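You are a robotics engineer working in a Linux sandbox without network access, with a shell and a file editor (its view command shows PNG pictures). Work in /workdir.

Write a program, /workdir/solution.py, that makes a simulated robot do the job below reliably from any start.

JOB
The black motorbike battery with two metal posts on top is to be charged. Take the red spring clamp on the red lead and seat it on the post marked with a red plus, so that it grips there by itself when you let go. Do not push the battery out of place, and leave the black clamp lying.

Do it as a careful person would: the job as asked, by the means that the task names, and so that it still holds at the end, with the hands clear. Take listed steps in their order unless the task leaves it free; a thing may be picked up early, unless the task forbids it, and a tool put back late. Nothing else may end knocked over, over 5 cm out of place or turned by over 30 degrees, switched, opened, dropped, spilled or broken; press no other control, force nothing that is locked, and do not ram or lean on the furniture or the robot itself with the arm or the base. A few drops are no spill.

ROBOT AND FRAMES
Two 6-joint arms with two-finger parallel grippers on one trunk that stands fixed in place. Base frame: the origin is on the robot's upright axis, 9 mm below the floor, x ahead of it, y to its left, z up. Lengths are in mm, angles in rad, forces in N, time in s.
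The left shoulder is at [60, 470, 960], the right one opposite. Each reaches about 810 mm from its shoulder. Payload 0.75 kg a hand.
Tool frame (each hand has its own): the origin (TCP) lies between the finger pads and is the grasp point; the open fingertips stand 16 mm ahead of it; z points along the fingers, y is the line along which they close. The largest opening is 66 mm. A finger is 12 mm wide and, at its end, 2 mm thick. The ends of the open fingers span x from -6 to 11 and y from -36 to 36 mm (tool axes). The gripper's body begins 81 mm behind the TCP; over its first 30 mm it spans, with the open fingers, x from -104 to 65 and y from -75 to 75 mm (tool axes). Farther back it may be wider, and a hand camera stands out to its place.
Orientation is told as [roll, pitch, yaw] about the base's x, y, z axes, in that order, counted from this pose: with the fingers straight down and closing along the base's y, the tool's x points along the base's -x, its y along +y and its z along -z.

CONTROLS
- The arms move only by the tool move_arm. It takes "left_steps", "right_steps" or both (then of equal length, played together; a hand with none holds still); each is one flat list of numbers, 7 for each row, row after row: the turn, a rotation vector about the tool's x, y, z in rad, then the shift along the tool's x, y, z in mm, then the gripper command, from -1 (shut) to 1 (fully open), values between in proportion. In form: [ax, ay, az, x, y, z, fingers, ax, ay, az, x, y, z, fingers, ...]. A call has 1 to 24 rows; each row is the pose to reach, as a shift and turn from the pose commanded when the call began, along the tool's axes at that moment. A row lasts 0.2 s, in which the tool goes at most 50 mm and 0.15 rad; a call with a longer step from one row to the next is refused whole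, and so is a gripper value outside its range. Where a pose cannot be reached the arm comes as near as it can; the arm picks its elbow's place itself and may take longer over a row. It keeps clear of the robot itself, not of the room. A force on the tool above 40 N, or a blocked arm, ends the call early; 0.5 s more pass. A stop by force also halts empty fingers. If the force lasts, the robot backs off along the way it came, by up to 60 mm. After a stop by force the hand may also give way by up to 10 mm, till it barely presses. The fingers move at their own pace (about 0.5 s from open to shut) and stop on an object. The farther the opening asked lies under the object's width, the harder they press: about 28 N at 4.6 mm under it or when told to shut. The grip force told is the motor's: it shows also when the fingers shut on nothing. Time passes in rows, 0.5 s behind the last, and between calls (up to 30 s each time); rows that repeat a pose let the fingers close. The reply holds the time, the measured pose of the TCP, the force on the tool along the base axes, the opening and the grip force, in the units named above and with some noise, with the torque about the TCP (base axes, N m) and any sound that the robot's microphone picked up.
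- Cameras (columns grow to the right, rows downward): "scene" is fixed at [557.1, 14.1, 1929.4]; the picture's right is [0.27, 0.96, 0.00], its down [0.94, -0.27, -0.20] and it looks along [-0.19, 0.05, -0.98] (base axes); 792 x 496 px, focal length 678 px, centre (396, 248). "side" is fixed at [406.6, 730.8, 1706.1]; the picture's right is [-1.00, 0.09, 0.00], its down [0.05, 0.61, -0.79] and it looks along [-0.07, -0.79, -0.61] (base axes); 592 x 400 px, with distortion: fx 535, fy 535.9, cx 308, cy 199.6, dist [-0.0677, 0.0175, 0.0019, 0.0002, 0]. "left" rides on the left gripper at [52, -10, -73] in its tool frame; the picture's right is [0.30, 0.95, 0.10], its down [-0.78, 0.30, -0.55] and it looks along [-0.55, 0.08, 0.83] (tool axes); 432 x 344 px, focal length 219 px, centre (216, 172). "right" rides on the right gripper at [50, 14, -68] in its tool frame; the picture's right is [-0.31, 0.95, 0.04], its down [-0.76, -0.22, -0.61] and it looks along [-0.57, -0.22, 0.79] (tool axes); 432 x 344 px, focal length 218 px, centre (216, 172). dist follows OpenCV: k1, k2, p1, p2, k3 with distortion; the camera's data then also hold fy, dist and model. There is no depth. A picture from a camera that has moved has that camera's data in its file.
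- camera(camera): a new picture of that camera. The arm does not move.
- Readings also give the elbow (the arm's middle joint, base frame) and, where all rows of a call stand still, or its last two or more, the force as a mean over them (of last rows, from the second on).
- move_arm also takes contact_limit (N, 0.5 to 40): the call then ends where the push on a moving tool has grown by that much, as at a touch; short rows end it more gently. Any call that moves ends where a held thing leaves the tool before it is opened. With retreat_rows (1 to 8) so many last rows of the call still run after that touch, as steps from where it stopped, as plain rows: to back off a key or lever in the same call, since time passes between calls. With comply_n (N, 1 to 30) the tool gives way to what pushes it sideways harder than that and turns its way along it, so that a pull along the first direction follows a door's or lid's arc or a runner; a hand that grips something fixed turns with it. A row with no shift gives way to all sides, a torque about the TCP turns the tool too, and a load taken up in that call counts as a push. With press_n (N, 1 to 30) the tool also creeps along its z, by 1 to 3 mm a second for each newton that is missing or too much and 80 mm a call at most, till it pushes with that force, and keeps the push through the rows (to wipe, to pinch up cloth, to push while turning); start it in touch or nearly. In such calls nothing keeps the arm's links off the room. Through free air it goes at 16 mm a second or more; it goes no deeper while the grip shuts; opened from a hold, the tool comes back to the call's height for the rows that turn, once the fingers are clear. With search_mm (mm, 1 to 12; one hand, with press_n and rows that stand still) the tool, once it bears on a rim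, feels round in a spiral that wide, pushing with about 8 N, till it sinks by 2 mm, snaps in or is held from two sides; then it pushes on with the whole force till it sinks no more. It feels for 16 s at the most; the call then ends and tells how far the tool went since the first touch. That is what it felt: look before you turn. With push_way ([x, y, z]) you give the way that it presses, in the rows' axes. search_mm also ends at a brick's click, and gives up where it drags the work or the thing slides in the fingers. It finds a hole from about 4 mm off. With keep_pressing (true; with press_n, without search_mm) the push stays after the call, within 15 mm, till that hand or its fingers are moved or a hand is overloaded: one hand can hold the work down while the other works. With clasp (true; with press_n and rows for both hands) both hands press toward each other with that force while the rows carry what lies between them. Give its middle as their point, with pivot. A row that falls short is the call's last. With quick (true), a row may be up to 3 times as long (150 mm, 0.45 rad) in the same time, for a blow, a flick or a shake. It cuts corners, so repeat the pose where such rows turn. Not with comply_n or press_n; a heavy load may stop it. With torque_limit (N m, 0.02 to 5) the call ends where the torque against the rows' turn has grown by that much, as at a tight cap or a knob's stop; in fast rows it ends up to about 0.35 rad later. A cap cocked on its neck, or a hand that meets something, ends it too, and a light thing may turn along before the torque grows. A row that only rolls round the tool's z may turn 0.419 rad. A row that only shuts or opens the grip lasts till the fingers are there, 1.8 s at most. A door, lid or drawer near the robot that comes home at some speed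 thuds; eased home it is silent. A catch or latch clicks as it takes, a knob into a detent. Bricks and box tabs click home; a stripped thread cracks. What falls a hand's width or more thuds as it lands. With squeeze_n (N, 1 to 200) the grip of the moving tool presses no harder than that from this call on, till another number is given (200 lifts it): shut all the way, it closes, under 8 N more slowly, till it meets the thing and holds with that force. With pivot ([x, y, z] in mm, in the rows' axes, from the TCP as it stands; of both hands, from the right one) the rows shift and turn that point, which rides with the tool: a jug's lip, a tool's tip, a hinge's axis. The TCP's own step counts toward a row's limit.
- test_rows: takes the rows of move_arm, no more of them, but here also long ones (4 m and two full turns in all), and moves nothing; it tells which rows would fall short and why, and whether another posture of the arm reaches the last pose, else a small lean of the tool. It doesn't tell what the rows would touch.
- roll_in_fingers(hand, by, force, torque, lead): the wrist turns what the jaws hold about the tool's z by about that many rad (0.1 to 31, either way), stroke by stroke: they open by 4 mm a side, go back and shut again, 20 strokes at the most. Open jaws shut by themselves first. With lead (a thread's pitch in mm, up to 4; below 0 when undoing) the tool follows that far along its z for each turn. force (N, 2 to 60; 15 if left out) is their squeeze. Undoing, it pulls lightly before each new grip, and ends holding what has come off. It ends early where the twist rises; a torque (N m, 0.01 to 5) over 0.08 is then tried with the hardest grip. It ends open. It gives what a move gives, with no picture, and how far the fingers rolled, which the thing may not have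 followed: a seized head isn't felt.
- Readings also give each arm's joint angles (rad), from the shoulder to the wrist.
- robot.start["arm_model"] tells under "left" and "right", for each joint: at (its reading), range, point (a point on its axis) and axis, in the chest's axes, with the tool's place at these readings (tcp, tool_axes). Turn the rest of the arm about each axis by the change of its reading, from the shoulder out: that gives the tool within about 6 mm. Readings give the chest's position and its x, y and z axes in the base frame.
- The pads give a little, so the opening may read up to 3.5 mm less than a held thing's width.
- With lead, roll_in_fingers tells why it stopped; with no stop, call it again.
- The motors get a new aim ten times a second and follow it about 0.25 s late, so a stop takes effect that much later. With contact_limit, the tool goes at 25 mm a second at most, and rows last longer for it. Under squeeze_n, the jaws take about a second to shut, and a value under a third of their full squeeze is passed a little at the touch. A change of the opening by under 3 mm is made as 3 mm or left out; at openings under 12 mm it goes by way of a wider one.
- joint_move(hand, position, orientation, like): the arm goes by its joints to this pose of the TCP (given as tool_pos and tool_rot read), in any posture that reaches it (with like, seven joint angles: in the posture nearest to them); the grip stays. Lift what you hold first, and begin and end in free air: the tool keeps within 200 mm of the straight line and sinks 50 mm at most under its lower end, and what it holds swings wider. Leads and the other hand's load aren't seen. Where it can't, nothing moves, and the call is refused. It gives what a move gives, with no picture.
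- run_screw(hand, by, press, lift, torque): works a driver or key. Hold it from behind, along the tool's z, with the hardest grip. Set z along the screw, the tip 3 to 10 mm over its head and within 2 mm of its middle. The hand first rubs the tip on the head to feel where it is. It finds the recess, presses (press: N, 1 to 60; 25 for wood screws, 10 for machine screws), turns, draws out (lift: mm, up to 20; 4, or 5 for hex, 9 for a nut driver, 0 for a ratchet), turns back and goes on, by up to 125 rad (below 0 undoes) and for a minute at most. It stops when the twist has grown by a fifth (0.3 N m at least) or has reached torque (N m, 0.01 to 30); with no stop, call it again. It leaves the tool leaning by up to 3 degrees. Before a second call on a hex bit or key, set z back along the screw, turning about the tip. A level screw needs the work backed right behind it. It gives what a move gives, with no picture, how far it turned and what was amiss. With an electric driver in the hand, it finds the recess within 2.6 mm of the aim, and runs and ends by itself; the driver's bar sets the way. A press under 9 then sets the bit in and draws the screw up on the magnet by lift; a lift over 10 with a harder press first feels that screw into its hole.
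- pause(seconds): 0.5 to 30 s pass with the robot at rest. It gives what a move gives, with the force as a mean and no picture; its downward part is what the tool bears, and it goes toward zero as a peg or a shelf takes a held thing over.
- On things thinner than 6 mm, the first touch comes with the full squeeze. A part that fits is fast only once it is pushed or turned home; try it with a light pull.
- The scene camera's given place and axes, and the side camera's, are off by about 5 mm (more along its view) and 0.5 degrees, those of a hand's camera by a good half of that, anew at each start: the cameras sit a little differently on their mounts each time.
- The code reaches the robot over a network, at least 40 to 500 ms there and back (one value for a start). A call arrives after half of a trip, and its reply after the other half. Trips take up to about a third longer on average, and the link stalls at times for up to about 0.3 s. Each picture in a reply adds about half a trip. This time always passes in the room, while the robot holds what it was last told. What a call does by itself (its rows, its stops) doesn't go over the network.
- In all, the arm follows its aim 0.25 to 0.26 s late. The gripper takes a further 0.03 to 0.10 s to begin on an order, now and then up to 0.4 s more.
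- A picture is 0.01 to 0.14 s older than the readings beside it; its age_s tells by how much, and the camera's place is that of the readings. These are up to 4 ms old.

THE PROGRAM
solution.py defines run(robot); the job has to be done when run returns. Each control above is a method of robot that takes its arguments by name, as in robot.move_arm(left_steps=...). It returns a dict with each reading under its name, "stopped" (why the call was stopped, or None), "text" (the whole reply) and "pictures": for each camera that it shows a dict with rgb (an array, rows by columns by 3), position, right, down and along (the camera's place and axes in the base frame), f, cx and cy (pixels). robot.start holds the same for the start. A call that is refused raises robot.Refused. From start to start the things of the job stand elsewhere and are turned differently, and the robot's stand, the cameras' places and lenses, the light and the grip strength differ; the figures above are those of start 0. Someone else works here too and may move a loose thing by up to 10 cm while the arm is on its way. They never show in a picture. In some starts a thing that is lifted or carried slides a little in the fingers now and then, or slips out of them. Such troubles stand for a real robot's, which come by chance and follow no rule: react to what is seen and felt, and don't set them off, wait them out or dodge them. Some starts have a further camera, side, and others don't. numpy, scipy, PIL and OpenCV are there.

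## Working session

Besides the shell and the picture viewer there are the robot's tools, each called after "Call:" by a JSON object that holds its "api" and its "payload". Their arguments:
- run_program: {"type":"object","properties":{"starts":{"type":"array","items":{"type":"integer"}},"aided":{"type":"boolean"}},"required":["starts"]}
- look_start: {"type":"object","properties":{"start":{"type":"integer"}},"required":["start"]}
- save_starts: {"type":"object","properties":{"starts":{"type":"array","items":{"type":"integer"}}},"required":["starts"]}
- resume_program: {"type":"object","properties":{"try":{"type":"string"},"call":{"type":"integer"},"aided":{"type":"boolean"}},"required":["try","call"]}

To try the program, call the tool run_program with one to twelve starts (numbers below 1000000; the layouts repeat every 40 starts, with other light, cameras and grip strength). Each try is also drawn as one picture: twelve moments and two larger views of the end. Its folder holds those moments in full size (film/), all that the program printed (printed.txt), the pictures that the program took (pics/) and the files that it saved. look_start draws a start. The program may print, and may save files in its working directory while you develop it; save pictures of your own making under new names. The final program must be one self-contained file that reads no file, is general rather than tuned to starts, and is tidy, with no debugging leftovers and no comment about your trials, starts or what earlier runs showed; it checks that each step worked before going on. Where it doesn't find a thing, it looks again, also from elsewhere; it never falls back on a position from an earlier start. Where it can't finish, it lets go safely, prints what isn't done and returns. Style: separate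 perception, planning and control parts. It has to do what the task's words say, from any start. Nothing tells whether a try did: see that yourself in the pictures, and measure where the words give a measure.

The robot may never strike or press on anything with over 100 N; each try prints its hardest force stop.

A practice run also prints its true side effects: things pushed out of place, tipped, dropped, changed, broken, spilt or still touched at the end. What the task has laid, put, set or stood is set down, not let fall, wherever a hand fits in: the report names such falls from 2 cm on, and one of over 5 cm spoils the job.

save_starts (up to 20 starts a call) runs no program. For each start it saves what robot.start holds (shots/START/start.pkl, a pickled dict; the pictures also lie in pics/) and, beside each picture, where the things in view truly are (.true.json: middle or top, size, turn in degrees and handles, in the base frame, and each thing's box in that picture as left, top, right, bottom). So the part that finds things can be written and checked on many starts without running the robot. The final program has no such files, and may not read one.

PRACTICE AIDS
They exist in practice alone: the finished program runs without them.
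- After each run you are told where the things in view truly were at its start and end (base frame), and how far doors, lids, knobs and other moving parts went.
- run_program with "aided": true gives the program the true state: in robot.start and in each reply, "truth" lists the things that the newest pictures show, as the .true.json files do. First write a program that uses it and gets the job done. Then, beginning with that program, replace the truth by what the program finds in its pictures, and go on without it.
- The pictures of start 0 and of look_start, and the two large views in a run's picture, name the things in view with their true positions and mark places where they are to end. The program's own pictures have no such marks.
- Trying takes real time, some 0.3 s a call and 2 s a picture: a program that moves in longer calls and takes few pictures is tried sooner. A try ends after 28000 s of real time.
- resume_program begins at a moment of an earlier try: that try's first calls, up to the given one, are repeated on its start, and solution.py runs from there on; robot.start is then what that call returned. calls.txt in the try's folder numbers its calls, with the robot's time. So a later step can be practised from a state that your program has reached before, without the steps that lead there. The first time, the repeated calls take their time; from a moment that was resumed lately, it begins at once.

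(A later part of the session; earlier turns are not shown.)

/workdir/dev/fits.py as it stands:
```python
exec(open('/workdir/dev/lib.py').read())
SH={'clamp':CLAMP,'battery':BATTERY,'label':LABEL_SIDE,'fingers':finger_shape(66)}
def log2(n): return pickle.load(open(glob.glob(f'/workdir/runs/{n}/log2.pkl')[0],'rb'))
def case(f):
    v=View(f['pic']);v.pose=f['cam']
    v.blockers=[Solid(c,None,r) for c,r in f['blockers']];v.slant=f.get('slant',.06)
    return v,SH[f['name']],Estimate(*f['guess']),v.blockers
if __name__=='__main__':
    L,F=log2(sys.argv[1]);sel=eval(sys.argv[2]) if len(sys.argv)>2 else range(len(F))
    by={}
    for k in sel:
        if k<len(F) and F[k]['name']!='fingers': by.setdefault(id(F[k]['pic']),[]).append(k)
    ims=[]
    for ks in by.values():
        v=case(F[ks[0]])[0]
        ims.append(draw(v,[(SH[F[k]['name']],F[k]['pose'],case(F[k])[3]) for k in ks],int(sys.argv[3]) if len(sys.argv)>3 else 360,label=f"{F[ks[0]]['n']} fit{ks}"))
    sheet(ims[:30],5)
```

```bash
cd /workdir && cat src/50_plan.py
```

```text
# ==================================================================================================
# Planning
# ==================================================================================================


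class Kinematics:
    """One arm: waist, shoulder, elbow, forearm roll, wrist bend and hand roll, all zero with the
    arm stretched out ahead. The limits keep the wrist bent, away from its singular posture."""
    AXES = (Z, Y, Y, X, Y, X)
    LOWEST = np.array([-2.9, -3.0, 0.2, -2.9, 0.3, -2.95])
    HIGHEST = np.array([2.9, -0.2, 2.8, 2.9, 2.15, 2.95])

    def __init__(self, start, side):
        model = start['arm_model'][side]
        points = np.array([*model['point'], model['tcp']]) + start['chest position']
        self.shoulder = points[1]
        self.upper, self.fore, self.palm = norm(np.diff(points[1::2], axis=0))

    def chain(self, joints):
        """The tool's pose, and each joint's axis and place."""
        turned, place = np.eye(3), self.shoulder
        axes, places, links = [], [], (0, self.upper, self.fore, 0, 0, self.palm)
        for axis, angle, link in zip(self.AXES, joints, links):
            axes.append(turned @ axis)
            places.append(place)
            turned = turned @ turn(axis * angle)
            place = place + turned[:, 0] * link
        return pose(turned @ turn(Y * np.pi / 2), place), np.array(axes), np.array(places)

    def tool(self, joints):
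        return self.chain(joints)[0]

    def jacobian(self, joints):
        tool, axes, places = self.chain(joints)
        return np.hstack([np.cross(axes, tool[:3, 3] - places), axes]).T

    def rising(self, joints, up):
        """Joint changes that move the tool about 1 mm that way, sparing a nearly straight elbow."""
        weighted = self.jacobian(joints) * np.repeat((1, 1e4), 3)[:, None]
        return np.linalg.pinv(np.vstack([weighted, 110 * np.eye(6)[2]]))[:, :3] @ up

    def joints(self, tool):
        """The joint angles for a tool pose; out of reach, the elbow comes out straight."""
        wrist = tool[:3, 3] - self.palm * tool[:3, 2] - self.shoulder
        upper, fore = self.upper, self.fore
        elbow = np.arccos(np.clip((wrist @ wrist - upper**2 - fore**2) / (2 * upper * fore), -1, 1))
        lift = (-np.arcsin(unit(wrist)[2])
                - np.arctan2(fore * np.sin(elbow), upper + fore * np.cos(elbow)))
        forearm = turn(Z * heading(wrist)) @ turn(Y * (lift + elbow))
        hand = forearm.T @ tool[:3, :3] @ turn(-Y * np.pi / 2)
        return np.array([heading(wrist), lift, elbow, np.arctan2(hand[1, 0], -hand[2, 0]),
                         np.arccos(np.clip(hand[0, 0], -1, 1)), np.arctan2(hand[0, 1], hand[0, 2])])

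    def strain(self, tool):
        """A cost that grows as elbow or wrist straighten and as forearm or hand turn over;
        infinite out of reach."""
        joints = self.joints(tool)
        if np.any((joints < self.LOWEST) | (joints > self.HIGHEST)):
            return np.inf
        excess = 0.9 - joints[2], abs(joints[3]) - 2.2, 0.6 - joints[4], abs(joints[5]) - 2.4
        return np.maximum(excess, 0) ** 2 @ (6, 8, 8, 8)

    def drawn_in(self, tool, elbow=0.65):
        """The pose, shifted level towards the shoulder if the elbow would be straighter than
        given, and with every joint within its limits."""
        wrist = tool[:3, 3] - self.palm * tool[:3, 2] - self.shoulder
        reach = (self.upper + self.fore) * np.cos(elbow / 2)
        excess = norm(wrist[:2]) - np.sqrt(max(reach**2 - wrist[2] ** 2, 0))
        joints = self.joints(shifted(tool, -max(excess, 0) * unit(wrist * (1, 1, 0))))
        return self.tool(np.clip(joints, self.LOWEST, self.HIGHEST))

    def aloft(self, waist=0.0):
        """A pose well above the work, from which the hand's camera looks over the bench."""
        hand = pose(turn(-0.4 * Y) @ FINGERS_DOWN, (260, 0, 250))
        return pose(turn(Z * waist), self.shoulder) @ hand


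@lru_cache
def hand_points(opening):
    """Points on the hand's surface, in the tool frame: fingers, rail, camera, bracket and wrist."""
    def span(low, high):
        return np.linspace(low, high, 2 + int(abs(high - low) // 15))
    finger = finger_shape(opening)[0].corners
    half = np.vstack([np.linspace(finger[:4], finger[4:], 7).reshape(-1, 3),
                      grid(span(-25, 26), span(opening / 2, opening / 2 + 30), [-70]),
                      grid(span(-34, 34), span(0, 35), (-81, -108)),
                      grid(span(-27, 27), [55], (-81, -108)),
                      grid(span(-20, 20), [75], (-81, -95, -108)),
                      grid(span(40, 66), span(0, 28), (-63, -85)),
                      grid(span(-112, -35), span(0, 23), (-82, -135)),
                      grid(span(-32, 32), span(0, 34), span(-125, -215))])
    return np.vstack([half, half * (1, -1, 1)])


def hand_hull(tool):
    return Solid(moved(tool, hand_points(FULL_OPENING)))


def clearance(points, obstacles):
    return min((obstacle.distance(points).min() for obstacle in obstacles), default=np.inf)


def crowding(tool, opening, obstacles, brushing=np.inf):
    """A cost that grows as the hand nears an obstacle, and leaps where it might brush one."""
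    room = clearance(moved(tool, hand_points(opening)), obstacles)
    return 0.01 * max(0, 18 - room) ** 2 + (0 if room > 5 else brushing if room > -15 else np.inf)


def standing_above(clamp, battery):
    """The battery's parts that reach higher than a lying clamp's middle."""
    return [part for part in placed(BATTERY, battery) if part.corners[:, 2].max() > clamp[2, 3]]


def cheapest(options):
    """The (cost, choice) pair of least cost; the choice is None where all costs are infinite."""
    return min([(np.inf, None), *options], key=lambda option: option[0])


def raised(joints, angle):
    """The posture with the whole arm swung up about the shoulder."""
    return joints - angle * np.eye(6)[1]


def route(kinematics, start, goal, points, obstacles):
    """Joint postures from start to goal, the shoulder raised as the carried points need it."""
    @lru_cache
    def risk(begin, end):
        way = np.subtract(end, begin)
        count = int(norm(way) / 0.04) + 1
        rooms = [clearance(moved(kinematics.tool(begin + share * way), points), obstacles)
                 for share in np.arange(0.5, count) / count]
        return norm(way) * np.mean(np.maximum(4.5 - np.array(rooms) / 10, 0) ** 3)

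    options = []
    for first, last in grid(*[(0, 0.1, 0.2, 0.32, 0.5)] * 2):
        stops = [start, raised(start, first), raised(goal, last), goal]
        risks = [risk(tuple(begin), tuple(end)) for begin, end in zip(stops, stops[1:])]
        options.append((first + last + sum(risks), stops[1:]))
    return cheapest(options)[1]


@dataclass(frozen=True)
class Grasp:
    """A pinch across the clamp's jaw or handles. The fingers come from the clamp's x side, point
    towards its jaw by tilt, lean about its length, and when open clear it by a margin."""
    on_jaw: bool
    tilt: float
    lean: float = 0.0
    margin: float = 10.0

    @property
    def opening(self):
        return (JAW_WIDTH if self.on_jaw else 40.0) + 2 * self.margin

    @property
    def pose(self):
        """The tool's pose in the clamp's frame."""
        axes = turn(Z * self.lean) @ turn(-Y * self.tilt) @ np.array([-Z, -Y, -X]).T
        underside, along = (-JAW_THICKNESS / 2, 9.5 - 13 * self.tilt) if self.on_jaw else (-7, 52)
        height = underside + 1 + abs(np.sin(self.lean)) * self.opening / 2
        return pose(axes, np.array([height, height * np.tan(self.lean), along]) - axes @ FINGERTIP)

    def short_by(self, height):
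        """The tool's pose in the clamp's frame on its way down, which leans as the fingers do."""
        return shifted(self.pose, height * (X + np.tan(self.lean) * Y))

    def fits(self, opening):
        return JAW_WIDTH - 3 < opening < JAW_WIDTH + 1 if self.on_jaw else 29 < opening < 44


def pick_up_options(kinematics, clamp, obstacles, on_jaw, tilt):
    """Grasps with their costs; a narrow margin and the steepest lean are for tight places."""
    for lean, margin in grid(np.linspace(-0.5, 0.5, 11), (10, 6)):
        grasp = Grasp(on_jaw, tilt, lean, margin)
        tool = clamp @ grasp.pose
        cost = (kinematics.strain(tool) + (10 if on_jaw else 30) * lean**2
                + 14 * (abs(lean) > 0.45) + 0.6 * (margin < 10))
        if cost < np.inf:
            yield cost + crowding(tool, grasp.opening, obstacles, brushing=12), grasp


def on_post(battery, yaw):
    """The pose of the clamp standing upright on the plus post."""
    return battery @ pose(turn(Z * yaw), POST_TOP)


def plan_seat(kinematics, held, battery, tried=()):
    """The cost and yaw of the best way to stand a clamp, held at this pose, on the post. The
    fingers must not point upward, and the hand keeps off the far side, where the lead runs, and
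    off the yaws that were tried in vain."""
    obstacles = placed([part for part in BATTERY if part.distance(POST_TOP) > 2], battery)
    obstacles.append(bench_under(battery))
    options = []
    for yaw in np.arange(72) * np.pi / 36:
        tool = on_post(battery, yaw) @ inverse(held)
        ahead, _, upward = tool[:3, 2]
        cost = (2 * kinematics.strain(tool) + 0.1 * kinematics.joints(tool)[4]
                + 2 * max(0, 0.4 - ahead) ** 2 + 0.5 * sum(np.cos(yaw - np.array(tried)) > 0.98))
        if cost < np.inf and upward < 0.12:
            options.append((cost + crowding(tool, JAW_WIDTH, obstacles), yaw))
    return cheapest(options)


def plan_view(kinematics, camera, held, battery, yaw, pitch):
    """A pose, the fingers pitched down by about this much, that shows the lid past the clamp."""
    eye = camera.mount[:3, 3]
    sight = unit(camera.outermost_sight + unit(held[:3, 3] - eye))
    options = []
    for nod, swing, distance in grid(np.linspace(0.3, 1.0, 8), (-0.3, 0, 0.3), (150, 185, 230)):
        axes = (on_post(battery, yaw + swing) @ Grasp(True, nod).pose)[:3, :3]
        tool = pose(axes, moved(battery, POST_TOP * 0.6) - axes @ (eye + distance * sight))
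        cost = 4 * (nod - pitch) ** 2 + 3 * swing**2 + abs(distance - 185) / 200
        options.append((cost + min(20, kinematics.strain(tool)), tool))
    return kinematics.drawn_in(cheapest(options)[1], 0.4)


def plan_hover(camera, held, seat, pitch, stand_off):
    """The tool's pose, pitched down by at least this much, with the jaw so far over its seat that
    the camera sees the post down to its foot, and then drawn back along the line of sight."""
    tool = pose(turn(min(0, tilt_of(held) - pitch) * Y)) @ inverse(held)
    eye, sight = (tool @ camera.mount)[:3, 3], tool[:3, :3] @ camera.outermost_sight
    eye_above_lid = 3 - 0.65 * sight[2] * norm(eye)
    rise = max(14, eye_above_lid - POST_TOP[2] - eye[2]) * Z
    return seat @ shifted(tool, rise + stand_off * unit(eye + rise))


def plan_hold_down(kinematics, battery, other_tool):
    """The pose in which the shut fingers bear on a lying battery, in line with its plus post."""
    spot = np.append(moved(battery, (45, 0, -90))[:2], top_middle(battery)[2])
    body = hand_points(0.0)[hand_points(0.0)[:, 2] < -50]
    obstacles = [hand_hull(other_tool), *placed(BATTERY, battery)]
    leans, options = np.linspace(-0.8, 0.8, 9), []
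    for x, y, roll in grid(leans, leans, np.arange(12) * np.pi / 6):
        axes = turn((x, y, 0)) @ turn(Z * roll) @ FINGERS_DOWN
        tool = pose(axes, spot - axes @ FINGERTIP)
        cost = kinematics.strain(tool) + x**2 + y**2 + 0.05 * abs(kinematics.joints(tool)[5])
        if cost < np.inf and (room := clearance(moved(tool, body), obstacles)) > 15:
            options.append((cost + 0.002 * max(0, 45 - room) ** 2, tool))
    return cheapest(options)[1]


def plan_pushes():
    """Offsets from the seen post, and forces, with which to try the clamp: it snaps on only when
    well centred. The hardest pushes come last, as they can make it slide in the fingers."""
    aims = [0 * X] + [turn(Z * sixth * np.pi / 3) @ (2.8 * X) for sixth in (3, 5, 1, 4, 0, 2)]
    return [(aim, 27.0) for aim in aims] + [(aim, 35.0) for aim in aims[:4]]


BEST_GRASP, HANDLE_GRASP = Grasp(True, 0.35), Grasp(False, 0.0)


def plan_handover(giver, taker, held, grasp, clamp, battery):
    """The cost and pose of the clamp in the air between the hands, about upright and facing the
    taker, who is to get this grasp."""
    middle = np.array([clamp[0, 3], (giver.shoulder + taker.shoulder)[1] / 2,
                       bench_level(battery) + 220])
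    facing, obstacles = heading(taker.shoulder - giver.shoulder), placed(BATTERY, battery)
    nod = max(0, -0.3 - tilt_of(held)) * Y
    options = []
    for x, y, z, swing in grid((-40, 0, 40, 80), (-60, 0, 60), (0, 40), (-0.3, 0, 0.3)):
        where = pose(turn(Z * (facing + swing)) @ turn(nod), middle + (x, y, z))
        giving = where @ HALF_TURN @ inverse(held)
        cost = giver.strain(giving) + taker.strain(where @ grasp.pose)
        if cost < np.inf:
            cost += sum(crowding(shifted(tool, -20 * Z), FULL_OPENING, obstacles)
                        for tool in (giving, where @ grasp.pose))
            options.append((cost + (80 - x + z) / 200 + swing**2, where))
    return cheapest(options)


def plan_pick_up(arms, clamp, battery):
    """The arm and grasp to begin with: by the jaw to seat the clamp directly, else by the handles
    to hand it over, else by the jaw to hand it over and take it back, else in any way that lets
    it be laid somewhere better."""
    obstacles, options = standing_above(clamp, battery), []
    seating = {arm: plan_seat(arm.kinematics, inverse(BEST_GRASP.pose), battery)[0] for arm in arms}
    for arm, other in (arms, arms[::-1]):
        own, others = arm.kinematics, other.kinematics
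        for on_jaw, tilt in itertools.product((True, False), np.linspace(0.45, -0.6, 15)):
            cost, grasp = cheapest(pick_up_options(own, clamp, obstacles, on_jaw, tilt))
            if cost >= cheapest(options)[0]:
                continue
            held = inverse(Grasp(on_jaw, tilt).pose)
            if on_jaw:
                onward = min(plan_seat(own, held, battery)[0] + 4 * (tilt - 0.35) ** 2,
                             5 + tilt**2 + seating[arm])
            elif cost + 2 < cheapest(options)[0] and -0.35 < tilt < 0.1:
                onward = (2 + tilt**2 + seating[other]
                          + plan_handover(own, others, held, BEST_GRASP, clamp, battery)[0])
            else:
                continue
            options.append((cost + min(onward, 10 + tilt**2), (arm, grasp)))
    return cheapest(options)[1]


def plan_lift(kinematics, tool, clamp, battery):
    """The posture with the clamp lifted clear. The wrist swings it away from the bench's edge as
    far as there is room and reach to spare, though no farther in than the battery stands."""
    inward, wrist = unit(clamp[:3, 2] * (1, 1, 0)), moved(tool, -kinematics.palm * Z)
    way_in = min((battery - tool)[:3, 3] @ inward, (clamp - tool)[:3, 3] @ inward + 85)
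    options = [(0, tool)]
    for way in np.linspace(0, np.clip(way_in, 0, 80), 5):
        if kinematics.strain(shifted(clamp @ Grasp(True, -0.3).pose, (way + 30) * inward)) < 1:
            swing = way / kinematics.palm
            swung = pose(turn(swing * np.cross(inward, Z)), wrist) @ shifted(tool, -wrist)
            options.append((crowding(swung, 50.0, standing_above(clamp, battery)) - swing, swung))
    joints = kinematics.joints(cheapest(options)[1])
    return raised(joints, 145 / norm(tool[:3, 3] - kinematics.shoulder))


def plan_pull(kinematics, tool, held, clamp, battery):
    """The postures at the start and end of a pull that draws the lead from under the battery.
    The handles point along the lead, which rises at a slope where it neither carries the battery
    along nor rolls it away. On its way there the hand should swing out over the bench."""
    line = turn(Z * np.copysign(2.25, (clamp - battery)[1, 3])) @ turn(-Y * (np.pi / 2 + 1.08))
    now, options = kinematics.joints(tool), []
    for roll in np.arange(32) * np.pi / 16:
        taut = pose(line @ turn(Z * roll), far_corner(battery)) @ shifted(inverse(held), -490 * Z)
        end = kinematics.joints(taut)
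        start = end + (0, 0.19, 0.13, 0, 0, 0)
        inward = max(0, (tool - kinematics.tool((now + start) / 2))[0, 3] + 50)
        options.append((kinematics.strain(taut) + norm(start - now) + inward / 20, (start, end)))
    return cheapest(options)[1]


def plan_put_down(kinematics, held, clamp, battery):
    """The tool's poses for laying the clamp near where it lay, or else on the battery. Where
    its handles hang down, they touch first and the hand comes down in an arc about their ends."""
    droop = max(0, -0.1 - tilt_of(held))
    flat = pivoted(held, droop)
    half = HANDLE_ENDS / 2
    spots = [(np.hypot(y, z) / 150 + abs(swing),
              clamp @ pose(turn(X * swing), half + (0, y, z)) @ pose(place=-half))
             for y, z, swing in grid((-45, -25, 0, 25, 45), (0, 30), (-0.6, -0.3, 0, 0.3, 0.6))]
    top = pose(levelled(battery)[:3, :3], top_middle(battery))
    spots += [(5, top @ pose(turn(Z * yaw)) @ pose(LYING, (-42, 0, JAW_THICKNESS / 2)))
              for yaw in np.outer((1, -1), (0.8, 1.2, 1.6, 2.0, 2.4)).flat]
    options = []
    for detour, spot in spots:
        obstacles = standing_above(spot, battery)
        retaking = min(2, crowding(spot @ BEST_GRASP.pose, 50.0, obstacles))
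        for lean in (-0.4, -0.2, 0, 0.2, 0.4):
            tool = spot @ pose(turn(Z * lean), 15 * abs(lean) * X) @ inverse(flat)
            cost = detour + retaking + kinematics.strain(tool) + 10 * lean**2
            if cost < cheapest(options)[0]:
                arc = [shifted(tool, tool[:3, :3] @ moved(flat - pivoted(held, angle), HANDLE_ENDS))
                       for angle in np.linspace(0, droop, 6)]
                options.append((cost + crowding(tool, 50.0, obstacles), arc))
    return cheapest(options)[1]
```

```bash
cd /workdir && cat runs/052_start191/printed.txt | head -70; cat dev/two.py; cat build.sh; ls dev
```

```text
      fit0 fingers [ 301.2  192.5 1156.8] d [-0.8  3.7  0. ] [-0.6 -0.  -0.1] Q 0.91
      fit1 fingers [ 280.9  -80.7 1156.5] d [-1.9 -0.7 -0. ] [ 0.5 -0.1 -0.2] Q 0.91
1 l park>travel 4.5 [321.4, 472.5, 1208.4] e,w 1.36 1.66 F [9.89, -0.81, 12.5] gap 66.0  
2 r park>travel 10.3 [321.9, -474.1, 1206.3] e,w 1.36 1.658 F [9.18, 0.5, 12.15] gap 66.0  
3 cam scene ([403.0, 43.0, 924.0], 91.0, 90)
      fit2 battery [ 464.4   17.8 1006.5] d [14.5 17.7  5.3] [ 1.4 -0.3  0.6] Q 0.17
      fit3 battery [330.6 231.7 987.2] d [ -8.7   5.3 -14. ] [-0.3  0.  -1.8] Q 0.19
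      fit4 battery [ 348.3  151.6 1012.6] d [ 1.3 -0.4 11.4] [-0.1 -0.2 -1.9] Q 0.17
      fit5 battery [360.3  38.6 995.2] d [ 0.7  0.8 -6. ] [-0.2 -0.  -0.5] Q 0.21
      fit6 label [410.1  10.6 914.7] d [-39.8  10.   10.5] [ 4.7 -0.3  1.9] Q 0.18
      fit7 label [350.3  40.5 914.1] d [ 0.4 10.6 -0.4] [-0.1 -0.7  0.1] Q 0.95
4 cam scene ([403.0, 43.0, 924.0], 91.0, 90)
      fit8 clamp [396.8  22.2 879. ] d [ -0.5  19.1 -14. ] [-0.2 -0.3 -0.5] Q 0.22
      fit9 clamp [346.4 141.  865.1] d [-13.4   0.3   1.5] [2.6 1.1 1.7] Q 0.88
      fit10 clamp [453.3 172.6 873.9] d [-4.7  1.2 -0.2] [ 0.8 -0.3 -0.6] Q 0.42
      fit11 clamp [400.9 124.1 850.7] d [-27.9  -0.1   1.6] [ 0.7 -1.  -0.3] Q 0.48
5 l approach>travel 21.7 [360.5, 216.4, 1032.1] e,w 1.41 1.499 F [2.79, 0.21, 6.44] gap 66.0  
6 cam left ([403.0, 43.0, 924.0], 91.0, 90)
      fit12 clamp [352.8 127.3 894.1] d [29.2 14.6  1.9] [ 2.4  3.7 -3.4] Q 0.82
      fit13 clamp [352.6 128.3 897.1] d [ 31.7 -21.9  -5.5] [-5.   2.1 -1.3] Q 0.86
      fit14 clamp [466.1 113.  851. ] d [-14.5  -1.9  -5.2] [ 2.4 -0.2  0.9] Q 0.33
      fit15 clamp [464.1 146.3 836.4] d [-29.3 -14.9  -7.2] [ 0.2 -2.6  0.3] Q 0.39
7 cam scene ([403.0, 43.0, 924.0], 91.0, 90)
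      fit16 label [350.4  40.8 913.9] d [ 0.3  0.1 -0.1] [-0.3 -0.  -0.3] Q 0.96
      fit17 label [350.3  40.7 913.9] d [ 0.2  0.2 -0. ] [-0.2 -0.  -0.3] Q 0.95
8 l pick_up>take_hold>set_opening 25.6 [360.0, 215.5, 1031.9] e,w 1.41 1.499 F [0.67, 0.66, 4.95] gap 34.0  
9 l take_hold>settle 28.6 [363.0, 169.2, 984.1] e,w 1.47 1.267 F [3.3, -0.5, 6.9] gap 34.0  
10 cam left ([403.0, 43.0, 924.0], 91.0, 90)
      fit18 clamp [350.5 131.8 894.2] d [-2.8 -4.  -1.2] [ 0.3  0.6 -0.5] Q 0.83
11 l take_hold>settle 31.6 [359.9, 151.6, 931.4] e,w 1.54 1.122 F [3.8, -1.4, 7.1] gap 34.0  
12 cam left ([403.0, 43.0, 924.0], 91.0, 90)
      fit19 clamp [349.7 136.3 896.5] d [ 2.5 -4.4  0.1] [ 0.  -2.4 -1. ] Q 0.94
13 l take_hold>settle 34.5 [362.4, 143.9, 907.7] e,w 1.53 1.098 F [6.0, -0.5, 10.3] gap 34.0  
14 cam left ([403.0, 43.0, 924.0], 91.0, 90)
      fit20 clamp [349.8 137.6 896.2] d [-0.2 -1.3  0.4] [ 0.2  0.  -0.3] Q 0.91
15 l pick_up>take_hold>set_opening 36.8 [362.3, 142.8, 908.1] e,w 1.54 1.094 F [8.13, -2.62, 10.86] gap 24.0  
16 l pick_up>lift 38.4 [357.0, 147.3, 912.8] e,w 1.53 1.141 F [-0.8, 0.9, -8.5] gap 21.3  
17 cam left ([403.0, 43.0, 924.0], 91.0, 90)
      fit21 clamp [345.7 137.4 898.3] d [-4.4 -0.1  1.3] [0.2 6.  1.3] Q 0.92
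18 l pick_up>lift 41.2 [351.1, 152.4, 1053.2] e,w 1.52 1.15 F [7.6, -4.6, -3.1] gap 21.2  
19 cam scene ([383.0, 152.0, 1039.0], -84.0, 77) ([403.0, 43.0, 924.0], 91.0, 90)
      fit22 label [349.   40.6 917.1] d [-0.2 -3.1  1.3] [1.6 0.1 0.4] Q 0.95
      fit23 label [350.4  40.6 914.8] d [-0.1 -0.8  0. ] [-0.3  0.   0.1] Q 0.96
20 cam left ([383.0, 152.0, 1039.0], -84.0, 77) ([403.0, 43.0, 924.0], 91.0, 90)
      fit24 clamp [ 343.3  139.8 1038.9] d [ 0.8  0.  -0.3] [-1.1 -0.3  0.2] Q 0.81
21 l find_post>travel 49.4 [298.7, 160.8, 980.0] e,w 1.77 0.969 F [8.4, -14.0, 0.2] gap 21.0  
22 l find_post>travel 53.2 [262.2, 112.4, 975.6] e,w 1.92 0.873 F [-1.2, 0.6, 4.2] gap 21.0  
23 cam left ([254.0, 101.0, 950.0], 89.0, 120) ([403.0, 43.0, 924.0], 91.0, 90)
      fit25 clamp [281.3 109.8 967.2] d [-0.5 -0.  -0.2] [ 0.6 -5.2  0.3] Q 0.75
      fit26 battery [338.8  43.3 918.5] d [ 2.8 -3.7 11.6] [ 3.2 -0.6  1.4] Q 0.98
      fit27 battery [338.8  43.2 918.4] d [ 10.5 -17.7  11.5] [ 3.1 -0.8 -6. ] Q 0.98
24 r __enter__>battery_held>set_opening 56.5 [321.8, -475.3, 1206.7] e,w 1.36 1.656 F [9.04, 0.99, 11.71] gap 0.0  
25 r battery_held>travel 63.2 [488.5, -91.6, 1107.6] e,w 0.84 1.141 F [-13.5, -12.5, -6.8] gap 0.0  
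26 r battery_held>travel 66.1 [436.1, 69.6, 1024.4] e,w 0.63 0.976 F [-15.86, -20.22, -5.65] gap 0.0  
27 r battery_held>settle 68.7 [435.6, 74.9, 999.0] e,w 0.61 0.977 F [2.2, 3.8, 6.6] gap 0.0  
28 r battery_held>bear_down 71.5 [436.5, 74.2, 982.3] e,w 0.62 0.977 F [4.16, 6.56, 9.25] gap 0.0  
29 r battery_held>bear_down 73.6 [436.6, 74.3, 982.2] e,w 0.61 0.984 F [6.21, 7.23, 16.04] gap 0.0  
30 r battery_held>bear_down 75.7 [436.7, 74.2, 982.2] e,w 0.61 0.99 F [3.42, 3.59, 19.03] gap 0.0  
31 r battery_held>bear_down 77.9 [436.7, 74.1, 982.2] e,w 0.6 0.991 F [2.51, 4.63, 22.99] gap 0.0  
32 r battery_held>bear_down 80.1 [436.8, 74.1, 982.2] e,w 0.6 0.995 F [5.59, 7.51, 29.45] gap 0.0  
33 l line_up>settle 82.6 [274.3, 126.9, 961.2] e,w 1.92 0.695 F [-6.3, 12.4, -2.4] gap 21.0  
34 cam left ([258.0, 120.0, 936.0], 91.0, 107) ([403.0, 43.0, 924.0], 91.0, 90)
      fit28 clamp [290.9 123.2 948.8] d [-0.  0.  0.] [ 0.7 -0.1 -0. ] Q 0.87
      fit29 battery [341.6  41.  925.8] d [-2.5 -7.5 -2.4] [-0.9 -0.1  0.8] Q 0.97
35 l line_up>settle 85.5 [294.6, 104.1, 945.8] e,w 1.86 0.588 F [-6.6, 12.0, -1.4] gap 21.0  
36 cam left ([276.0, 98.0, 921.0], 90.0, 103) ([403.0, 43.0, 924.0], 91.0, 90)
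      fit30 clamp [310.7  99.4 932.7] d [ 0. -0.  0.] [0.6 0.  0. ] Q 0.86
      fit31 battery [343.4  41.4 927.7] d [ 0.2 -2.  -1.7] [-0.3 -0.2  0.1] Q 0.93
37 l line_up>settle 88.6 [298.7, 100.9, 944.0] e,w 1.79 0.611 F [-8.0, 12.2, -1.4] gap 21.0  
38 cam left ([274.0, 97.0, 921.0], 90.0, 94) ([403.0, 43.0, 924.0], 91.0, 90)
exec(open('/workdir/dev/fits.py').read().split("if __name__")[0])
L,F=log2(sys.argv[1])
for n in eval(sys.argv[2]):
    if n<len(L) and L[n][0]=='move': r=L[n][1];print(n,r['clock'],r['left_tool_pos'],r['left_force'],r['right_tool_pos'],r['right_force'],(r['stopped'] or '')[:30])
if len(sys.argv)>3: print(L[int(sys.argv[3])][1]['text'][:700])
#!/bin/sh
cd /workdir
cat src/[0-9]*.py > solution.py
for f in "$@"; do cat dev/$f.py >> solution.py; done
python -m py_compile solution.py
an1.py
an2.py
b1.py
b2.py
base.py
cal_b.py
cal_b2.py
cal_b3.py
cal_b4.py
cal_c.py
cal_c2.py
cal_c3.py
cal_f.py
cal_f2.py
drop.py
drops.py
e1.py
e2.py
e3.py
e4.py
e5.py
e6.py
e7.py
e8.py
ed.py
err.py
ev.py
ev2.py
ev3.py
fits.py
full.py
gold.pkl
gold.py
gold2.pkl
gold2.py
hand_m.py
held.py
j.py
kin.py
lib.py
lifts.py
model.py
mont.py
one.py
parts.py
peck.py
qual.py
refit.py
seat.py
shove.py
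snaps.py
snaps2.py
sum.py
sum.sh
t_all.py
t_cover.py
t_dq.py
t_facet.py
t_find.py
t_find2.py
t_find3.py
t_flip.py
t_gap.py
t_hd.py
t_held.py
t_label.py
t_lie.py
t_mount.py
t_plan.py
t_plan2.py
t_plan3.py
t_prior.py
t_push.py
t_reach.py
t_seed.py
t_slack.py
t_tight.py
tail.py
top.py
touch.py
two.py
```

```bash
cd /workdir && cat src/10_geometry.py src/20_shapes.py
```

```text
"""Seat the red charging clamp on the plus post of the motorbike battery.

The hand takes the lying clamp by its copper jaw, stands it upright over the post, lines the
two up in its own camera and pushes until the clamp snaps on.
Lengths are in mm, angles in rad, forces in N; a pose is a 4 x 4 matrix.
"""
import itertools
from contextlib import contextmanager, suppress
from dataclasses import dataclass
from functools import lru_cache

import cv2
import numpy as np
from scipy.spatial import ConvexHull
from scipy.spatial.transform import Rotation

# ==================================================================================================
# Geometry
# ==================================================================================================

X, Y, Z = np.eye(3)
FINGERS_DOWN = np.diag([-1.0, 1.0, -1.0])
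HALF_TURN = np.diag([-1.0, -1.0, 1.0, 1.0])


def norm(vectors):
    return np.sqrt(np.einsum('...i,...i', vectors, vectors))


def unit(vectors):
    return vectors / np.maximum(norm(vectors), 1e-9)[..., None]


def sideways(vector, direction):
    return vector - (vector @ direction) * direction


def turn(vector):
    return Rotation.from_rotvec(vector).as_matrix()


def turn_vector(matrix):
    return Rotation.from_matrix(matrix[:3, :3]).as_rotvec()


def angle_between(a, b):
    return np.arccos(np.clip(unit(a) @ unit(b), -1, 1))


def heading(vector):
    return np.arctan2(vector[1], vector[0])


def pose(axes=np.eye(3), place=(0, 0, 0)):
    matrix = np.eye(4)
    matrix[:3, :3], matrix[:3, 3] = axes, place
    return matrix


def inverse(matrix):
    return pose(matrix[:3, :3].T, -matrix[:3, :3].T @ matrix[:3, 3])


def moved(matrix, points):
    return np.asarray(points, float) @ matrix[:3, :3].T + matrix[:3, 3]


def shifted(matrix, by):
    return pose(matrix[:3, :3], matrix[:3, 3] + by)


def apart(one, other):
    """The distance and the angle between two poses."""
    step = inverse(one) @ other
    return np.array([norm(step[:3, 3]), norm(turn_vector(step))])


def levelled(matrix, resting=np.eye(3)):
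    """The pose at the same place and heading that rests as given on a level surface."""
    return pose(turn(Z * heading(matrix[:3, :3] @ resting[0])) @ resting, matrix[:3, 3])


def grid(*values):
    return np.array(list(itertools.product(*values)), float)


def box(size, middle=(0, 0, 0), axes=np.eye(3)):
    return moved(pose(axes, middle), grid(*[(-s / 2, s / 2) for s in size]))


class Solid:
    """A convex part: the hull of some corners, grown by a rounding radius."""

    def __init__(self, corners, finish=None, rounding=0.0):
        self.corners, self.finish, self.rounding = corners, finish, rounding
        hull = ConvexHull(corners)
        self.planes = hull.equations
        edges = [(face, other, *np.delete(hull.simplices[face], k))
                 for (face, k), other in np.ndenumerate(hull.neighbors)
                 if other > face and self.planes[face, :3] @ self.planes[other, :3] < 0.999]
        self.edge_faces, self.edge_ends = np.hsplit(np.array(edges), 2)

    def placed(self, where):
        return Solid(moved(where, self.corners), self.finish, self.rounding)

    def heights(self, points):
        return points @ self.planes[:, :3].T + self.planes[:, 3]

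    def distance(self, points):
        """A lower bound on each point's distance from the part, negative inside it."""
        return self.heights(points).max(axis=-1) - self.rounding

    def visible_edges(self, eye):
        """The silhouette and, on a faceted part, the long creases that face the eye."""
        facing = (self.heights(eye) > 0)[self.edge_faces].sum(axis=1)
        edges = self.corners[self.edge_ends]
        creases = self.finish.faceted & (facing == 2) & (norm(edges[:, 1] - edges[:, 0]) > 10)
        return edges[(facing == 1) | creases]

    def hides(self, eye, points):
        """Whether the part lies on the line of sight to each point."""
        near = self.heights(eye) - self.rounding
        rise = self.heights(points) - self.rounding - near
        crossing = -near / np.where(rise == 0, 1e-9, rise)
        enters = np.where(rise < 0, crossing, 0).max(axis=-1)
        leaves = np.where(rise >= 0, crossing, 1).min(axis=-1)
        return enters < np.minimum(leaves, 1 - 1e-4)


# ==================================================================================================
# Shapes
# ==================================================================================================

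# Clamp frame: origin on the jaw's end face, z towards the handles, y across them, x up as it lies.
JAW_THICKNESS, JAW_WIDTH, JAW_LENGTH = 18.0, 22.0, 24.0
HANDLE_ENDS = np.array([0.0, 0.0, 84.0])
LYING = turn(Y * (np.pi / 2 + 0.07)) @ turn(Z * np.pi)

# Battery frame: origin in the middle of the lid, x towards the plus post, z along the posts.
BATTERY_HEIGHT = 121.0
POST_TOP = np.array([53.8, 0.0, 15.0])
UPRIGHT, ON_BACK, ON_FRONT = np.eye(3), turn(-X * np.pi / 2), turn(X * np.pi / 2)

# Tool frame: origin between the pads, z along the fingers, y as they close, x to the camera's side.
FINGERTIP = np.array([3.3, 0.0, 16.2])
PAD = np.array([3.0, 0.0, 7.0])
FULL_OPENING = 66.0


@dataclass(eq=False)
class Finish:
    """How a part looks: how much its outline counts, the usual change of red, green and blue on
    stepping out of it, how much any other change counts, and its colour if that is telling."""
    weight: float
    step_out: tuple = (0, 0, 0)
    any_change: float = 0.0
    colour: str = None
    faceted: bool = False


COPPER = Finish(1.0, any_change=0.6)
FACE = Finish(1.0, any_change=0.6)
HANDLE = Finish(1.0, (-1, 0.7, 0.3), colour='red')
CASE = Finish(0.7, (0.4, 0.4, 0.2), any_change=0.25)
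POST = Finish(1.5, any_change=0.6, faceted=True)
PLUS = Finish(2.0, (-1, 0.2, 0.1), colour='red')
MINUS = Finish(2.0, (0.3, 0, -1), colour='blue')
BRAND = Finish(1.5, any_change=0.6, colour='red')
RATING = Finish(1.5, (-0.2, -0.5, -0.3), colour='white')
FINGER = Finish(1.0, (0.6, 0.4, 0.2))


def bevelled_box(size, middle, finish, bevel, axes=np.eye(3)):
    sizes = np.subtract(size, 2 * bevel * (1 - np.eye(3)))
    return Solid(np.vstack([box(each, middle, axes) for each in sizes]), finish)


def clamp_shape():
    jaw = bevelled_box((JAW_THICKNESS, JAW_WIDTH, JAW_LENGTH), Z * JAW_LENGTH / 2, COPPER, 2.0)
    face = Solid(box((0.02, JAW_WIDTH - 4, JAW_LENGTH - 4),
                     (JAW_THICKNESS / 2 + 0.05, 0, JAW_LENGTH / 2)), FACE)
    handles = [bevelled_box((8.0, 16.0, 61.8), (0, 11.0 * side, 54.4), HANDLE, 2.0,
                            turn(-0.16 * side * X)) for side in (1, -1)]
    return [jaw, face, *handles]


def battery_shape():
    """The lid, the case and the two posts."""
    profile = np.array([(7, 0, 0), (7, 0, POST_TOP[2] - 0.9), (6.1, 0, POST_TOP[2])])
    post = np.vstack([profile @ turn(Z * angle) for angle in np.arange(0.5, 8) * np.pi / 4])
    return [bevelled_box((151.4, 89, 17.5), (0, 0, -8.75), CASE, 1.5),
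            bevelled_box((147.8, 85.5, 106), (0, 0, 53 - BATTERY_HEIGHT), CASE, 1.2),
            *[Solid(post + side * POST_TOP[0] * X, POST) for side in (1, -1)]]


def marks_shape():
    return [Solid(box((18.5, 18.5, 0.1), (side * POST_TOP[0] / 2, 0, 0.6)), mark)
            for side, mark in ((1, PLUS), (-1, MINUS))]


def label_shape():
    return [Solid(box((113.5, 0.1, 31), (0, -43, -52.5)), BRAND),
            Solid(box((113.5, 0.1, 35.5), (0, -43, -86)), RATING)]


def finger_shape(opening, rounding=0.0):
    """The two wedge-shaped fingers."""
    tip = grid((-1.8, 8.4), (0, 0.4), [FINGERTIP[2]])
    root = tip + 75 * grid((-0.302, 0.229), (0.07, 0.36), [-1])
    corners = np.vstack([tip, root]) + Y * opening / 2
    return [Solid(corners * (1, side, 1), FINGER, rounding) for side in (1, -1)]


def tilt_of(held):
    """How far the fingers point towards the jaw of a clamp at this pose in the tool frame."""
    return np.arctan2(-held[2, 2], -held[0, 2])


def pivoted(held, angle):
    """The held clamp's pose once it has pivoted between the pads to that much more tilt."""
    return pose(turn(-angle * Y), PAD) @ shifted(held, -PAD)


def placed(shape, where):
    return [part.placed(where) for part in shape]


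def corners_of(shape, where):
    return moved(where, np.vstack([part.corners for part in shape]))


def bench_level(battery):
    return corners_of(BATTERY, battery)[:, 2].min()


def top_middle(battery):
    middle = moved(battery, -Z * BATTERY_HEIGHT / 2)
    return middle + Z * (middle[2] - bench_level(battery))


def bench_under(battery):
    return Solid(box((4000, 4000, 1000), Z * (bench_level(battery) - 500)))


def far_corner(battery):
    """The corner of the battery's foot that is farthest from the robot, towards the charger."""
    corners = corners_of(BATTERY, battery)
    return corners[np.argmax(corners @ (X - Z))]


CLAMP, BATTERY = clamp_shape(), battery_shape() + marks_shape()
LABEL_SIDE = battery_shape() + label_shape()
```

```bash
cd /workdir && grep -v "fit\| cam " runs/052_start191/printed.txt | sed -n 22,100p | cut -c1-150; python dev/two.py 052_start191 "range(40,56)" 2>&1 | head -30; cat dev/shove.py dev/touch.py
```

```text
33 l line_up>settle 82.6 [274.3, 126.9, 961.2] e,w 1.92 0.695 F [-6.3, 12.4, -2.4] gap 21.0  
35 l line_up>settle 85.5 [294.6, 104.1, 945.8] e,w 1.86 0.588 F [-6.6, 12.0, -1.4] gap 21.0  
37 l line_up>settle 88.6 [298.7, 100.9, 944.0] e,w 1.79 0.611 F [-8.0, 12.2, -1.4] gap 21.0  
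39 l line_up>settle 91.4 [302.5, 97.7, 944.7] e,w 1.76 0.62 F [-8.4, 12.0, -2.3] gap 21.0  
41 l land>settle 94.3 [313.2, 98.5, 945.3] e,w 1.74 0.621 F [-8.9, 11.9, -3.0] gap 21.0  
42 l land>press 96.4 [317.5, 99.2, 945.0] e,w 1.73 0.632 F [-16.79, 13.15, -1.78] gap 21.0  
TOUCH l true [1.2 0. ] drift [-0.3 -0.1  0.8] tilts 90,90 yaws 90.0,91.0 at [403.0, 43.0, 924.0]
44 l push_on>press 98.5 [318.1, 98.9, 945.3] e,w 1.73 0.63 F [-17.93, 9.1, 2.51] gap 21.0  
45 l push_on>press 100.3 [319.3, 99.5, 945.1] e,w 1.73 0.628 F [-22.38, 11.46, -0.72] gap 20.9  
46 l push_on>press 101.9 [319.3, 99.5, 945.1] e,w 1.73 0.628 F [-26.31, 12.77, -1.88] gap 20.9  
47 l push_on>press 104.4 [319.0, 99.3, 945.1] e,w 1.73 0.63 F [-3.75, 4.06, 2.99] gap 20.9  
48 l line_up>settle 107.0 [302.5, 100.8, 946.7] e,w 1.78 0.614 F [-8.4, 12.7, -1.0] gap 20.9  
50 l line_up>settle 110.1 [303.0, 99.6, 944.5] e,w 1.75 0.649 F [-8.8, 12.4, -3.5] gap 20.9  
52 l line_up>settle 113.2 [302.0, 99.7, 947.0] e,w 1.71 0.712 F [-8.9, 11.2, -3.2] gap 20.9  
54 l land>settle 116.0 [317.0, 99.0, 943.7] e,w 1.68 0.724 F [-10.5, 11.3, -3.8] gap 20.9  
55 l land>press 118.2 [321.8, 99.4, 943.7] e,w 1.67 0.717 F [-15.94, 13.28, -1.88] gap 20.9  
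TOUCH l true [-0.8  3. ] drift [0.3 0.7 0.6] tilts 90,90 yaws 90.0,90.0 at [404.0, 43.0, 924.0]
57 l push_on>press 120.3 [322.1, 99.0, 943.8] e,w 1.67 0.716 F [-21.42, 13.29, -1.43] gap 20.9  
58 l push_on>press 122.0 [324.1, 97.6, 944.9] e,w 1.67 0.703 F [-14.66, 3.75, 2.63] gap 20.9 stopped in row 4 (right hand): the force on the tool pass
59 r __exit__>battery_held 124.0 [435.9, 73.3, 1006.0] e,w 0.61 0.981 F [20.6, 24.6, 4.0] gap 0.0  
60 r park>travel 130.6 [426.3, -370.9, 1195.4] e,w 1.17 1.475 F [12.8, 4.1, 10.0] gap 0.0  
61 r park>travel 133.4 [321.2, -473.6, 1208.6] e,w 1.36 1.653 F [10.07, 0.37, 9.38] gap 0.0  
Setback: the left arm: stopped in row 4 (right hand): the force on the tool passed its limit at 40 N (the readings are from after the stop); the comma
62 r recover>let_go>set_opening 135.1 [321.0, -473.9, 1208.7] e,w 1.36 1.653 F [9.94, -0.72, 10.29] gap 42.4  
63 r recover>let_go 138.2 [288.6, -481.6, 1292.8] e,w 0.95 1.972 F [-6.9, 3.8, -18.4] gap 42.4  
64 r run>recover>set_opening 139.9 [288.6, -481.5, 1292.9] e,w 0.95 1.972 F [-5.79, 2.61, -16.83] gap 66.0  
66 r park>travel 143.5 [321.0, -474.4, 1208.6] e,w 1.35 1.667 F [8.73, -2.18, 12.0] gap 66.0  
68 l find_post>travel 151.0 [322.3, 184.6, 995.9] e,w 2.16 0.929 F [2.1, -1.3, 5.6] gap 20.9  
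69 l find_post>travel 154.0 [259.5, 130.7, 928.0] e,w 2.36 1.018 F [2.7, -1.8, 6.6] gap 20.9  
71 r __enter__>battery_held>set_opening 157.2 [320.9, -474.4, 1208.7] e,w 1.36 1.662 F [8.87, -1.06, 12.44] gap 0.0  
72 r battery_held>travel 163.7 [489.7, -91.5, 1111.1] e,w 0.81 1.166 F [-15.8, -12.6, -8.2] gap 0.0  
73 r battery_held>travel 166.5 [436.6, 68.5, 1028.5] e,w 0.62 0.99 F [-15.77, -20.43, -5.82] gap 0.0  
74 r battery_held>settle 168.9 [438.6, 73.0, 993.8] e,w 0.62 0.967 F [2.5, 4.3, 7.1] gap 0.0  
75 r battery_held>bear_down 171.7 [439.0, 73.1, 981.8] e,w 0.61 0.979 F [-5.19, -6.94, 10.58] gap 0.0  
76 r battery_held>bear_down 173.8 [439.0, 73.1, 981.8] e,w 0.61 0.988 F [-14.54, -18.34, 9.48] gap 0.0  
77 r battery_held>bear_down 175.9 [439.1, 73.1, 981.8] e,w 0.6 0.991 F [-12.88, -16.08, 14.44] gap 0.0  
78 r battery_held>bear_down 178.1 [439.2, 73.1, 981.8] e,w 0.59 1.0 F [-15.84, -19.21, 18.3] gap 0.0  
79 l line_up>settle 181.5 [302.6, 168.0, 928.7] e,w 2.43 0.62 F [-8.3, 9.9, 1.0] gap 20.9  
81 r __exit__>battery_held 185.4 [438.8, 72.9, 1002.9] e,w 0.61 0.977 F [16.8, 21.1, 2.4] gap 0.0  
82 r park>travel 191.8 [427.4, -372.2, 1195.5] e,w 1.17 1.473 F [13.8, 3.8, 8.7] gap 0.0  
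83 r park>travel 194.6 [322.2, -472.0, 1209.6] e,w 1.36 1.655 F [9.8, 0.77, 9.82] gap 0.0  
Setback: the left wrist would have to swing right round.
84 r recover>let_go>set_opening 196.5 [321.5, -472.6, 1209.8] e,w 1.36 1.656 F [9.97, -1.17, 10.2] gap 41.7  
85 r recover>let_go 199.5 [289.5, -480.6, 1294.0] e,w 0.95 1.976 F [-6.2, 2.8, -17.7] gap 41.7  
86 r run>recover>set_opening 201.2 [289.4, -480.6, 1294.1] e,w 0.95 1.977 F [-5.96, 2.95, -16.89] gap 65.7  
88 l draw_slack>travel 208.4 [335.6, 95.2, 1177.3] e,w 1.71 1.487 F [-1.8, 15.9, -0.5] gap 20.9  
89 l draw_slack>travel 210.2 [322.9, 95.5, 1177.1] e,w 1.6 1.62 F [-1.61, 15.39, -1.7] gap 20.9  
90 l attempt>draw_slack 214.3 [313.3, 134.4, 1277.1] e,w 1.47 1.628 F [1.4, -1.1, -8.7] gap 20.9  
91 l attempt>draw_slack 216.5 [320.2, 95.1, 1183.2] e,w 1.58 1.627 F [0.1, -4.1, 5.1] gap 20.9  
92 l draw_slack>travel 223.0 [304.7, 164.6, 1001.9] e,w 2.41 0.613 F [7.0, -12.5, -7.8] gap 20.9  
93 l draw_slack>travel 224.8 [305.6, 165.0, 933.1] e,w 2.42 0.609 F [-1.7, 0.8, 5.4] gap 20.9  
95 r park>travel 228.3 [320.6, -475.4, 1207.8] e,w 1.36 1.658 F [9.08, -2.14, 11.62] gap 65.7  
97 l find_post>travel 235.7 [303.5, 118.1, 1036.8] e,w 1.81 1.021 F [-1.6, 13.5, -3.8] gap 20.9  
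98 l find_post>travel 237.6 [264.4, 98.8, 982.1] e,w 1.71 1.089 F [-1.1, 9.7, 0.0] gap 20.9  
Setback: the clamp has shifted too far between the fingers.
101 l put_down>travel 245.8 [322.5, 164.1, 1015.1] e,w 1.58 1.14 F [-8.3, 11.8, -7.1] gap 20.9  
102 l put_down>travel 250.6 [370.0, 182.8, 975.8] e,w 1.47 1.192 F [-14.1, 9.6, -5.3] gap 20.9  
103 l put_down>touch_down 254.0 [374.9, 179.0, 915.5] e,w 1.58 1.0 F [2.02, -2.99, 7.71] gap 20.9  
104 l touch_down>settle 256.7 [381.3, 178.9, 913.8] e,w 1.57 0.986 F [3.1, -0.4, 7.3] gap 20.9  
105 l touch_down>settle 259.5 [372.5, 183.0, 912.4] e,w 1.59 0.991 F [5.1, -2.7, 15.7] gap 21.0  
106 l touch_down>press 261.3 [373.2, 181.0, 912.7] e,w 1.59 0.981 F [2.47, -0.79, 4.85] gap 21.0  
107 l touch_down>press 263.1 [374.4, 179.7, 912.6] e,w 1.59 0.972 F [4.03, -2.37, 12.8] gap 21.0  
108 l put_down>let_go>set_opening 264.8 [373.6, 179.5, 909.5] e,w 1.6 0.965 F [3.33, -2.12, 7.72] gap 34.0  
109 l put_down>let_go 267.8 [371.6, 196.1, 985.0] e,w 1.47 1.23 F [-0.7, -0.1, -9.5] gap 34.0  
Not done: the red clamp is not seated on the plus post.
cpu 29.777748805
                                                                                                                                                      
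41 94.3 [313.2, 98.5, 945.3] [-8.9, 11.9, -3.0] [436.9, 74.1, 982.1] [5.3, 6.8, 31.3] 
42 96.4 [317.5, 99.2, 945.0] [-16.6, 11.6, -2.1] [437.0, 74.1, 982.0] [5.3, 7.4, 30.7] 
44 98.5 [318.1, 98.9, 945.3] [-15.1, 7.0, 5.0] [437.4, 73.9, 982.0] [5.0, 6.9, 28.6] 
45 100.3 [319.3, 99.5, 945.1] [-22.7, 11.9, -1.2] [438.0, 73.5, 981.8] [5.3, 5.7, 28.1] 
46 101.9 [319.3, 99.5, 945.1] [-26.4, 11.9, -1.9] [438.0, 73.5, 981.8] [5.6, 6.2, 28.8] 
47 104.4 [319.0, 99.3, 945.1] [-3.3, 3.6, 4.4] [438.0, 73.5, 981.9] [4.3, 5.2, 31.7] 
48 107.0 [302.5, 100.8, 946.7] [-8.4, 12.7, -1.0] [438.0, 73.6, 981.9] [3.6, 5.0, 31.9] 
50 110.1 [303.0, 99.6, 944.5] [-8.8, 12.4, -3.5] [438.0, 73.6, 981.9] [4.8, 5.7, 30.8] 
52 113.2 [302.0, 99.7, 947.0] [-8.9, 11.2, -3.2] [438.0, 73.6, 981.9] [3.9, 4.3, 31.4] 
54 116.0 [317.0, 99.0, 943.7] [-10.5, 11.3, -3.8] [438.0, 73.6, 981.9] [4.3, 5.2, 32.0] 
55 118.2 [321.8, 99.4, 943.7] [-15.6, 13.1, -1.5] [438.1, 73.5, 981.9] [4.8, 4.8, 30.3] 

_push_on = Job.push_on
def push_on(job, contact, hardest):
    ok = _push_on(job, contact, hardest); arm = job.hold.arm
    if ok:
        for f in (10, 14, 18, 22, 25, 0): arm.press(contact, -f * job.battery[:3, 2]); arm.robot.camera(camera='scene')
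    return ok
Job.push_on = push_on

_land = Arm.land
def land(arm, contact, force, up):
    aim = _land(arm, contact, force, up); keep = arm.readings
    r = arm.robot.camera(camera=arm.side)
    T = {t['name']: t for t in r.get('truth', []) if t['centre'][2] > 915}
    if 'charging clamp' in T and 'motorbike battery' in T:
        c, b = T['charging clamp'], T['motorbike battery']
        d = np.subtract(c['centre'], b['centre']) - turn(Z * np.radians(b['yaw'])) @ X * 53.8
        R = turn(Z * heading(-arm.tool[:3, 2])) if up[2] > .5 else turn(Z * np.radians(b['yaw'])) @ ON_BACK
        print(f"TOUCH {arm.side[0]} true {(R.T @ d)[:2].round(1)} drift {(R.T @ (arm.tool - contact)[:3, 3]).round(1)} tilts {c['tilt']},{b['tilt']} yaws {c['yaw']},{b['yaw']} at {b['centre']}")
    return aim
Arm.land = land
```

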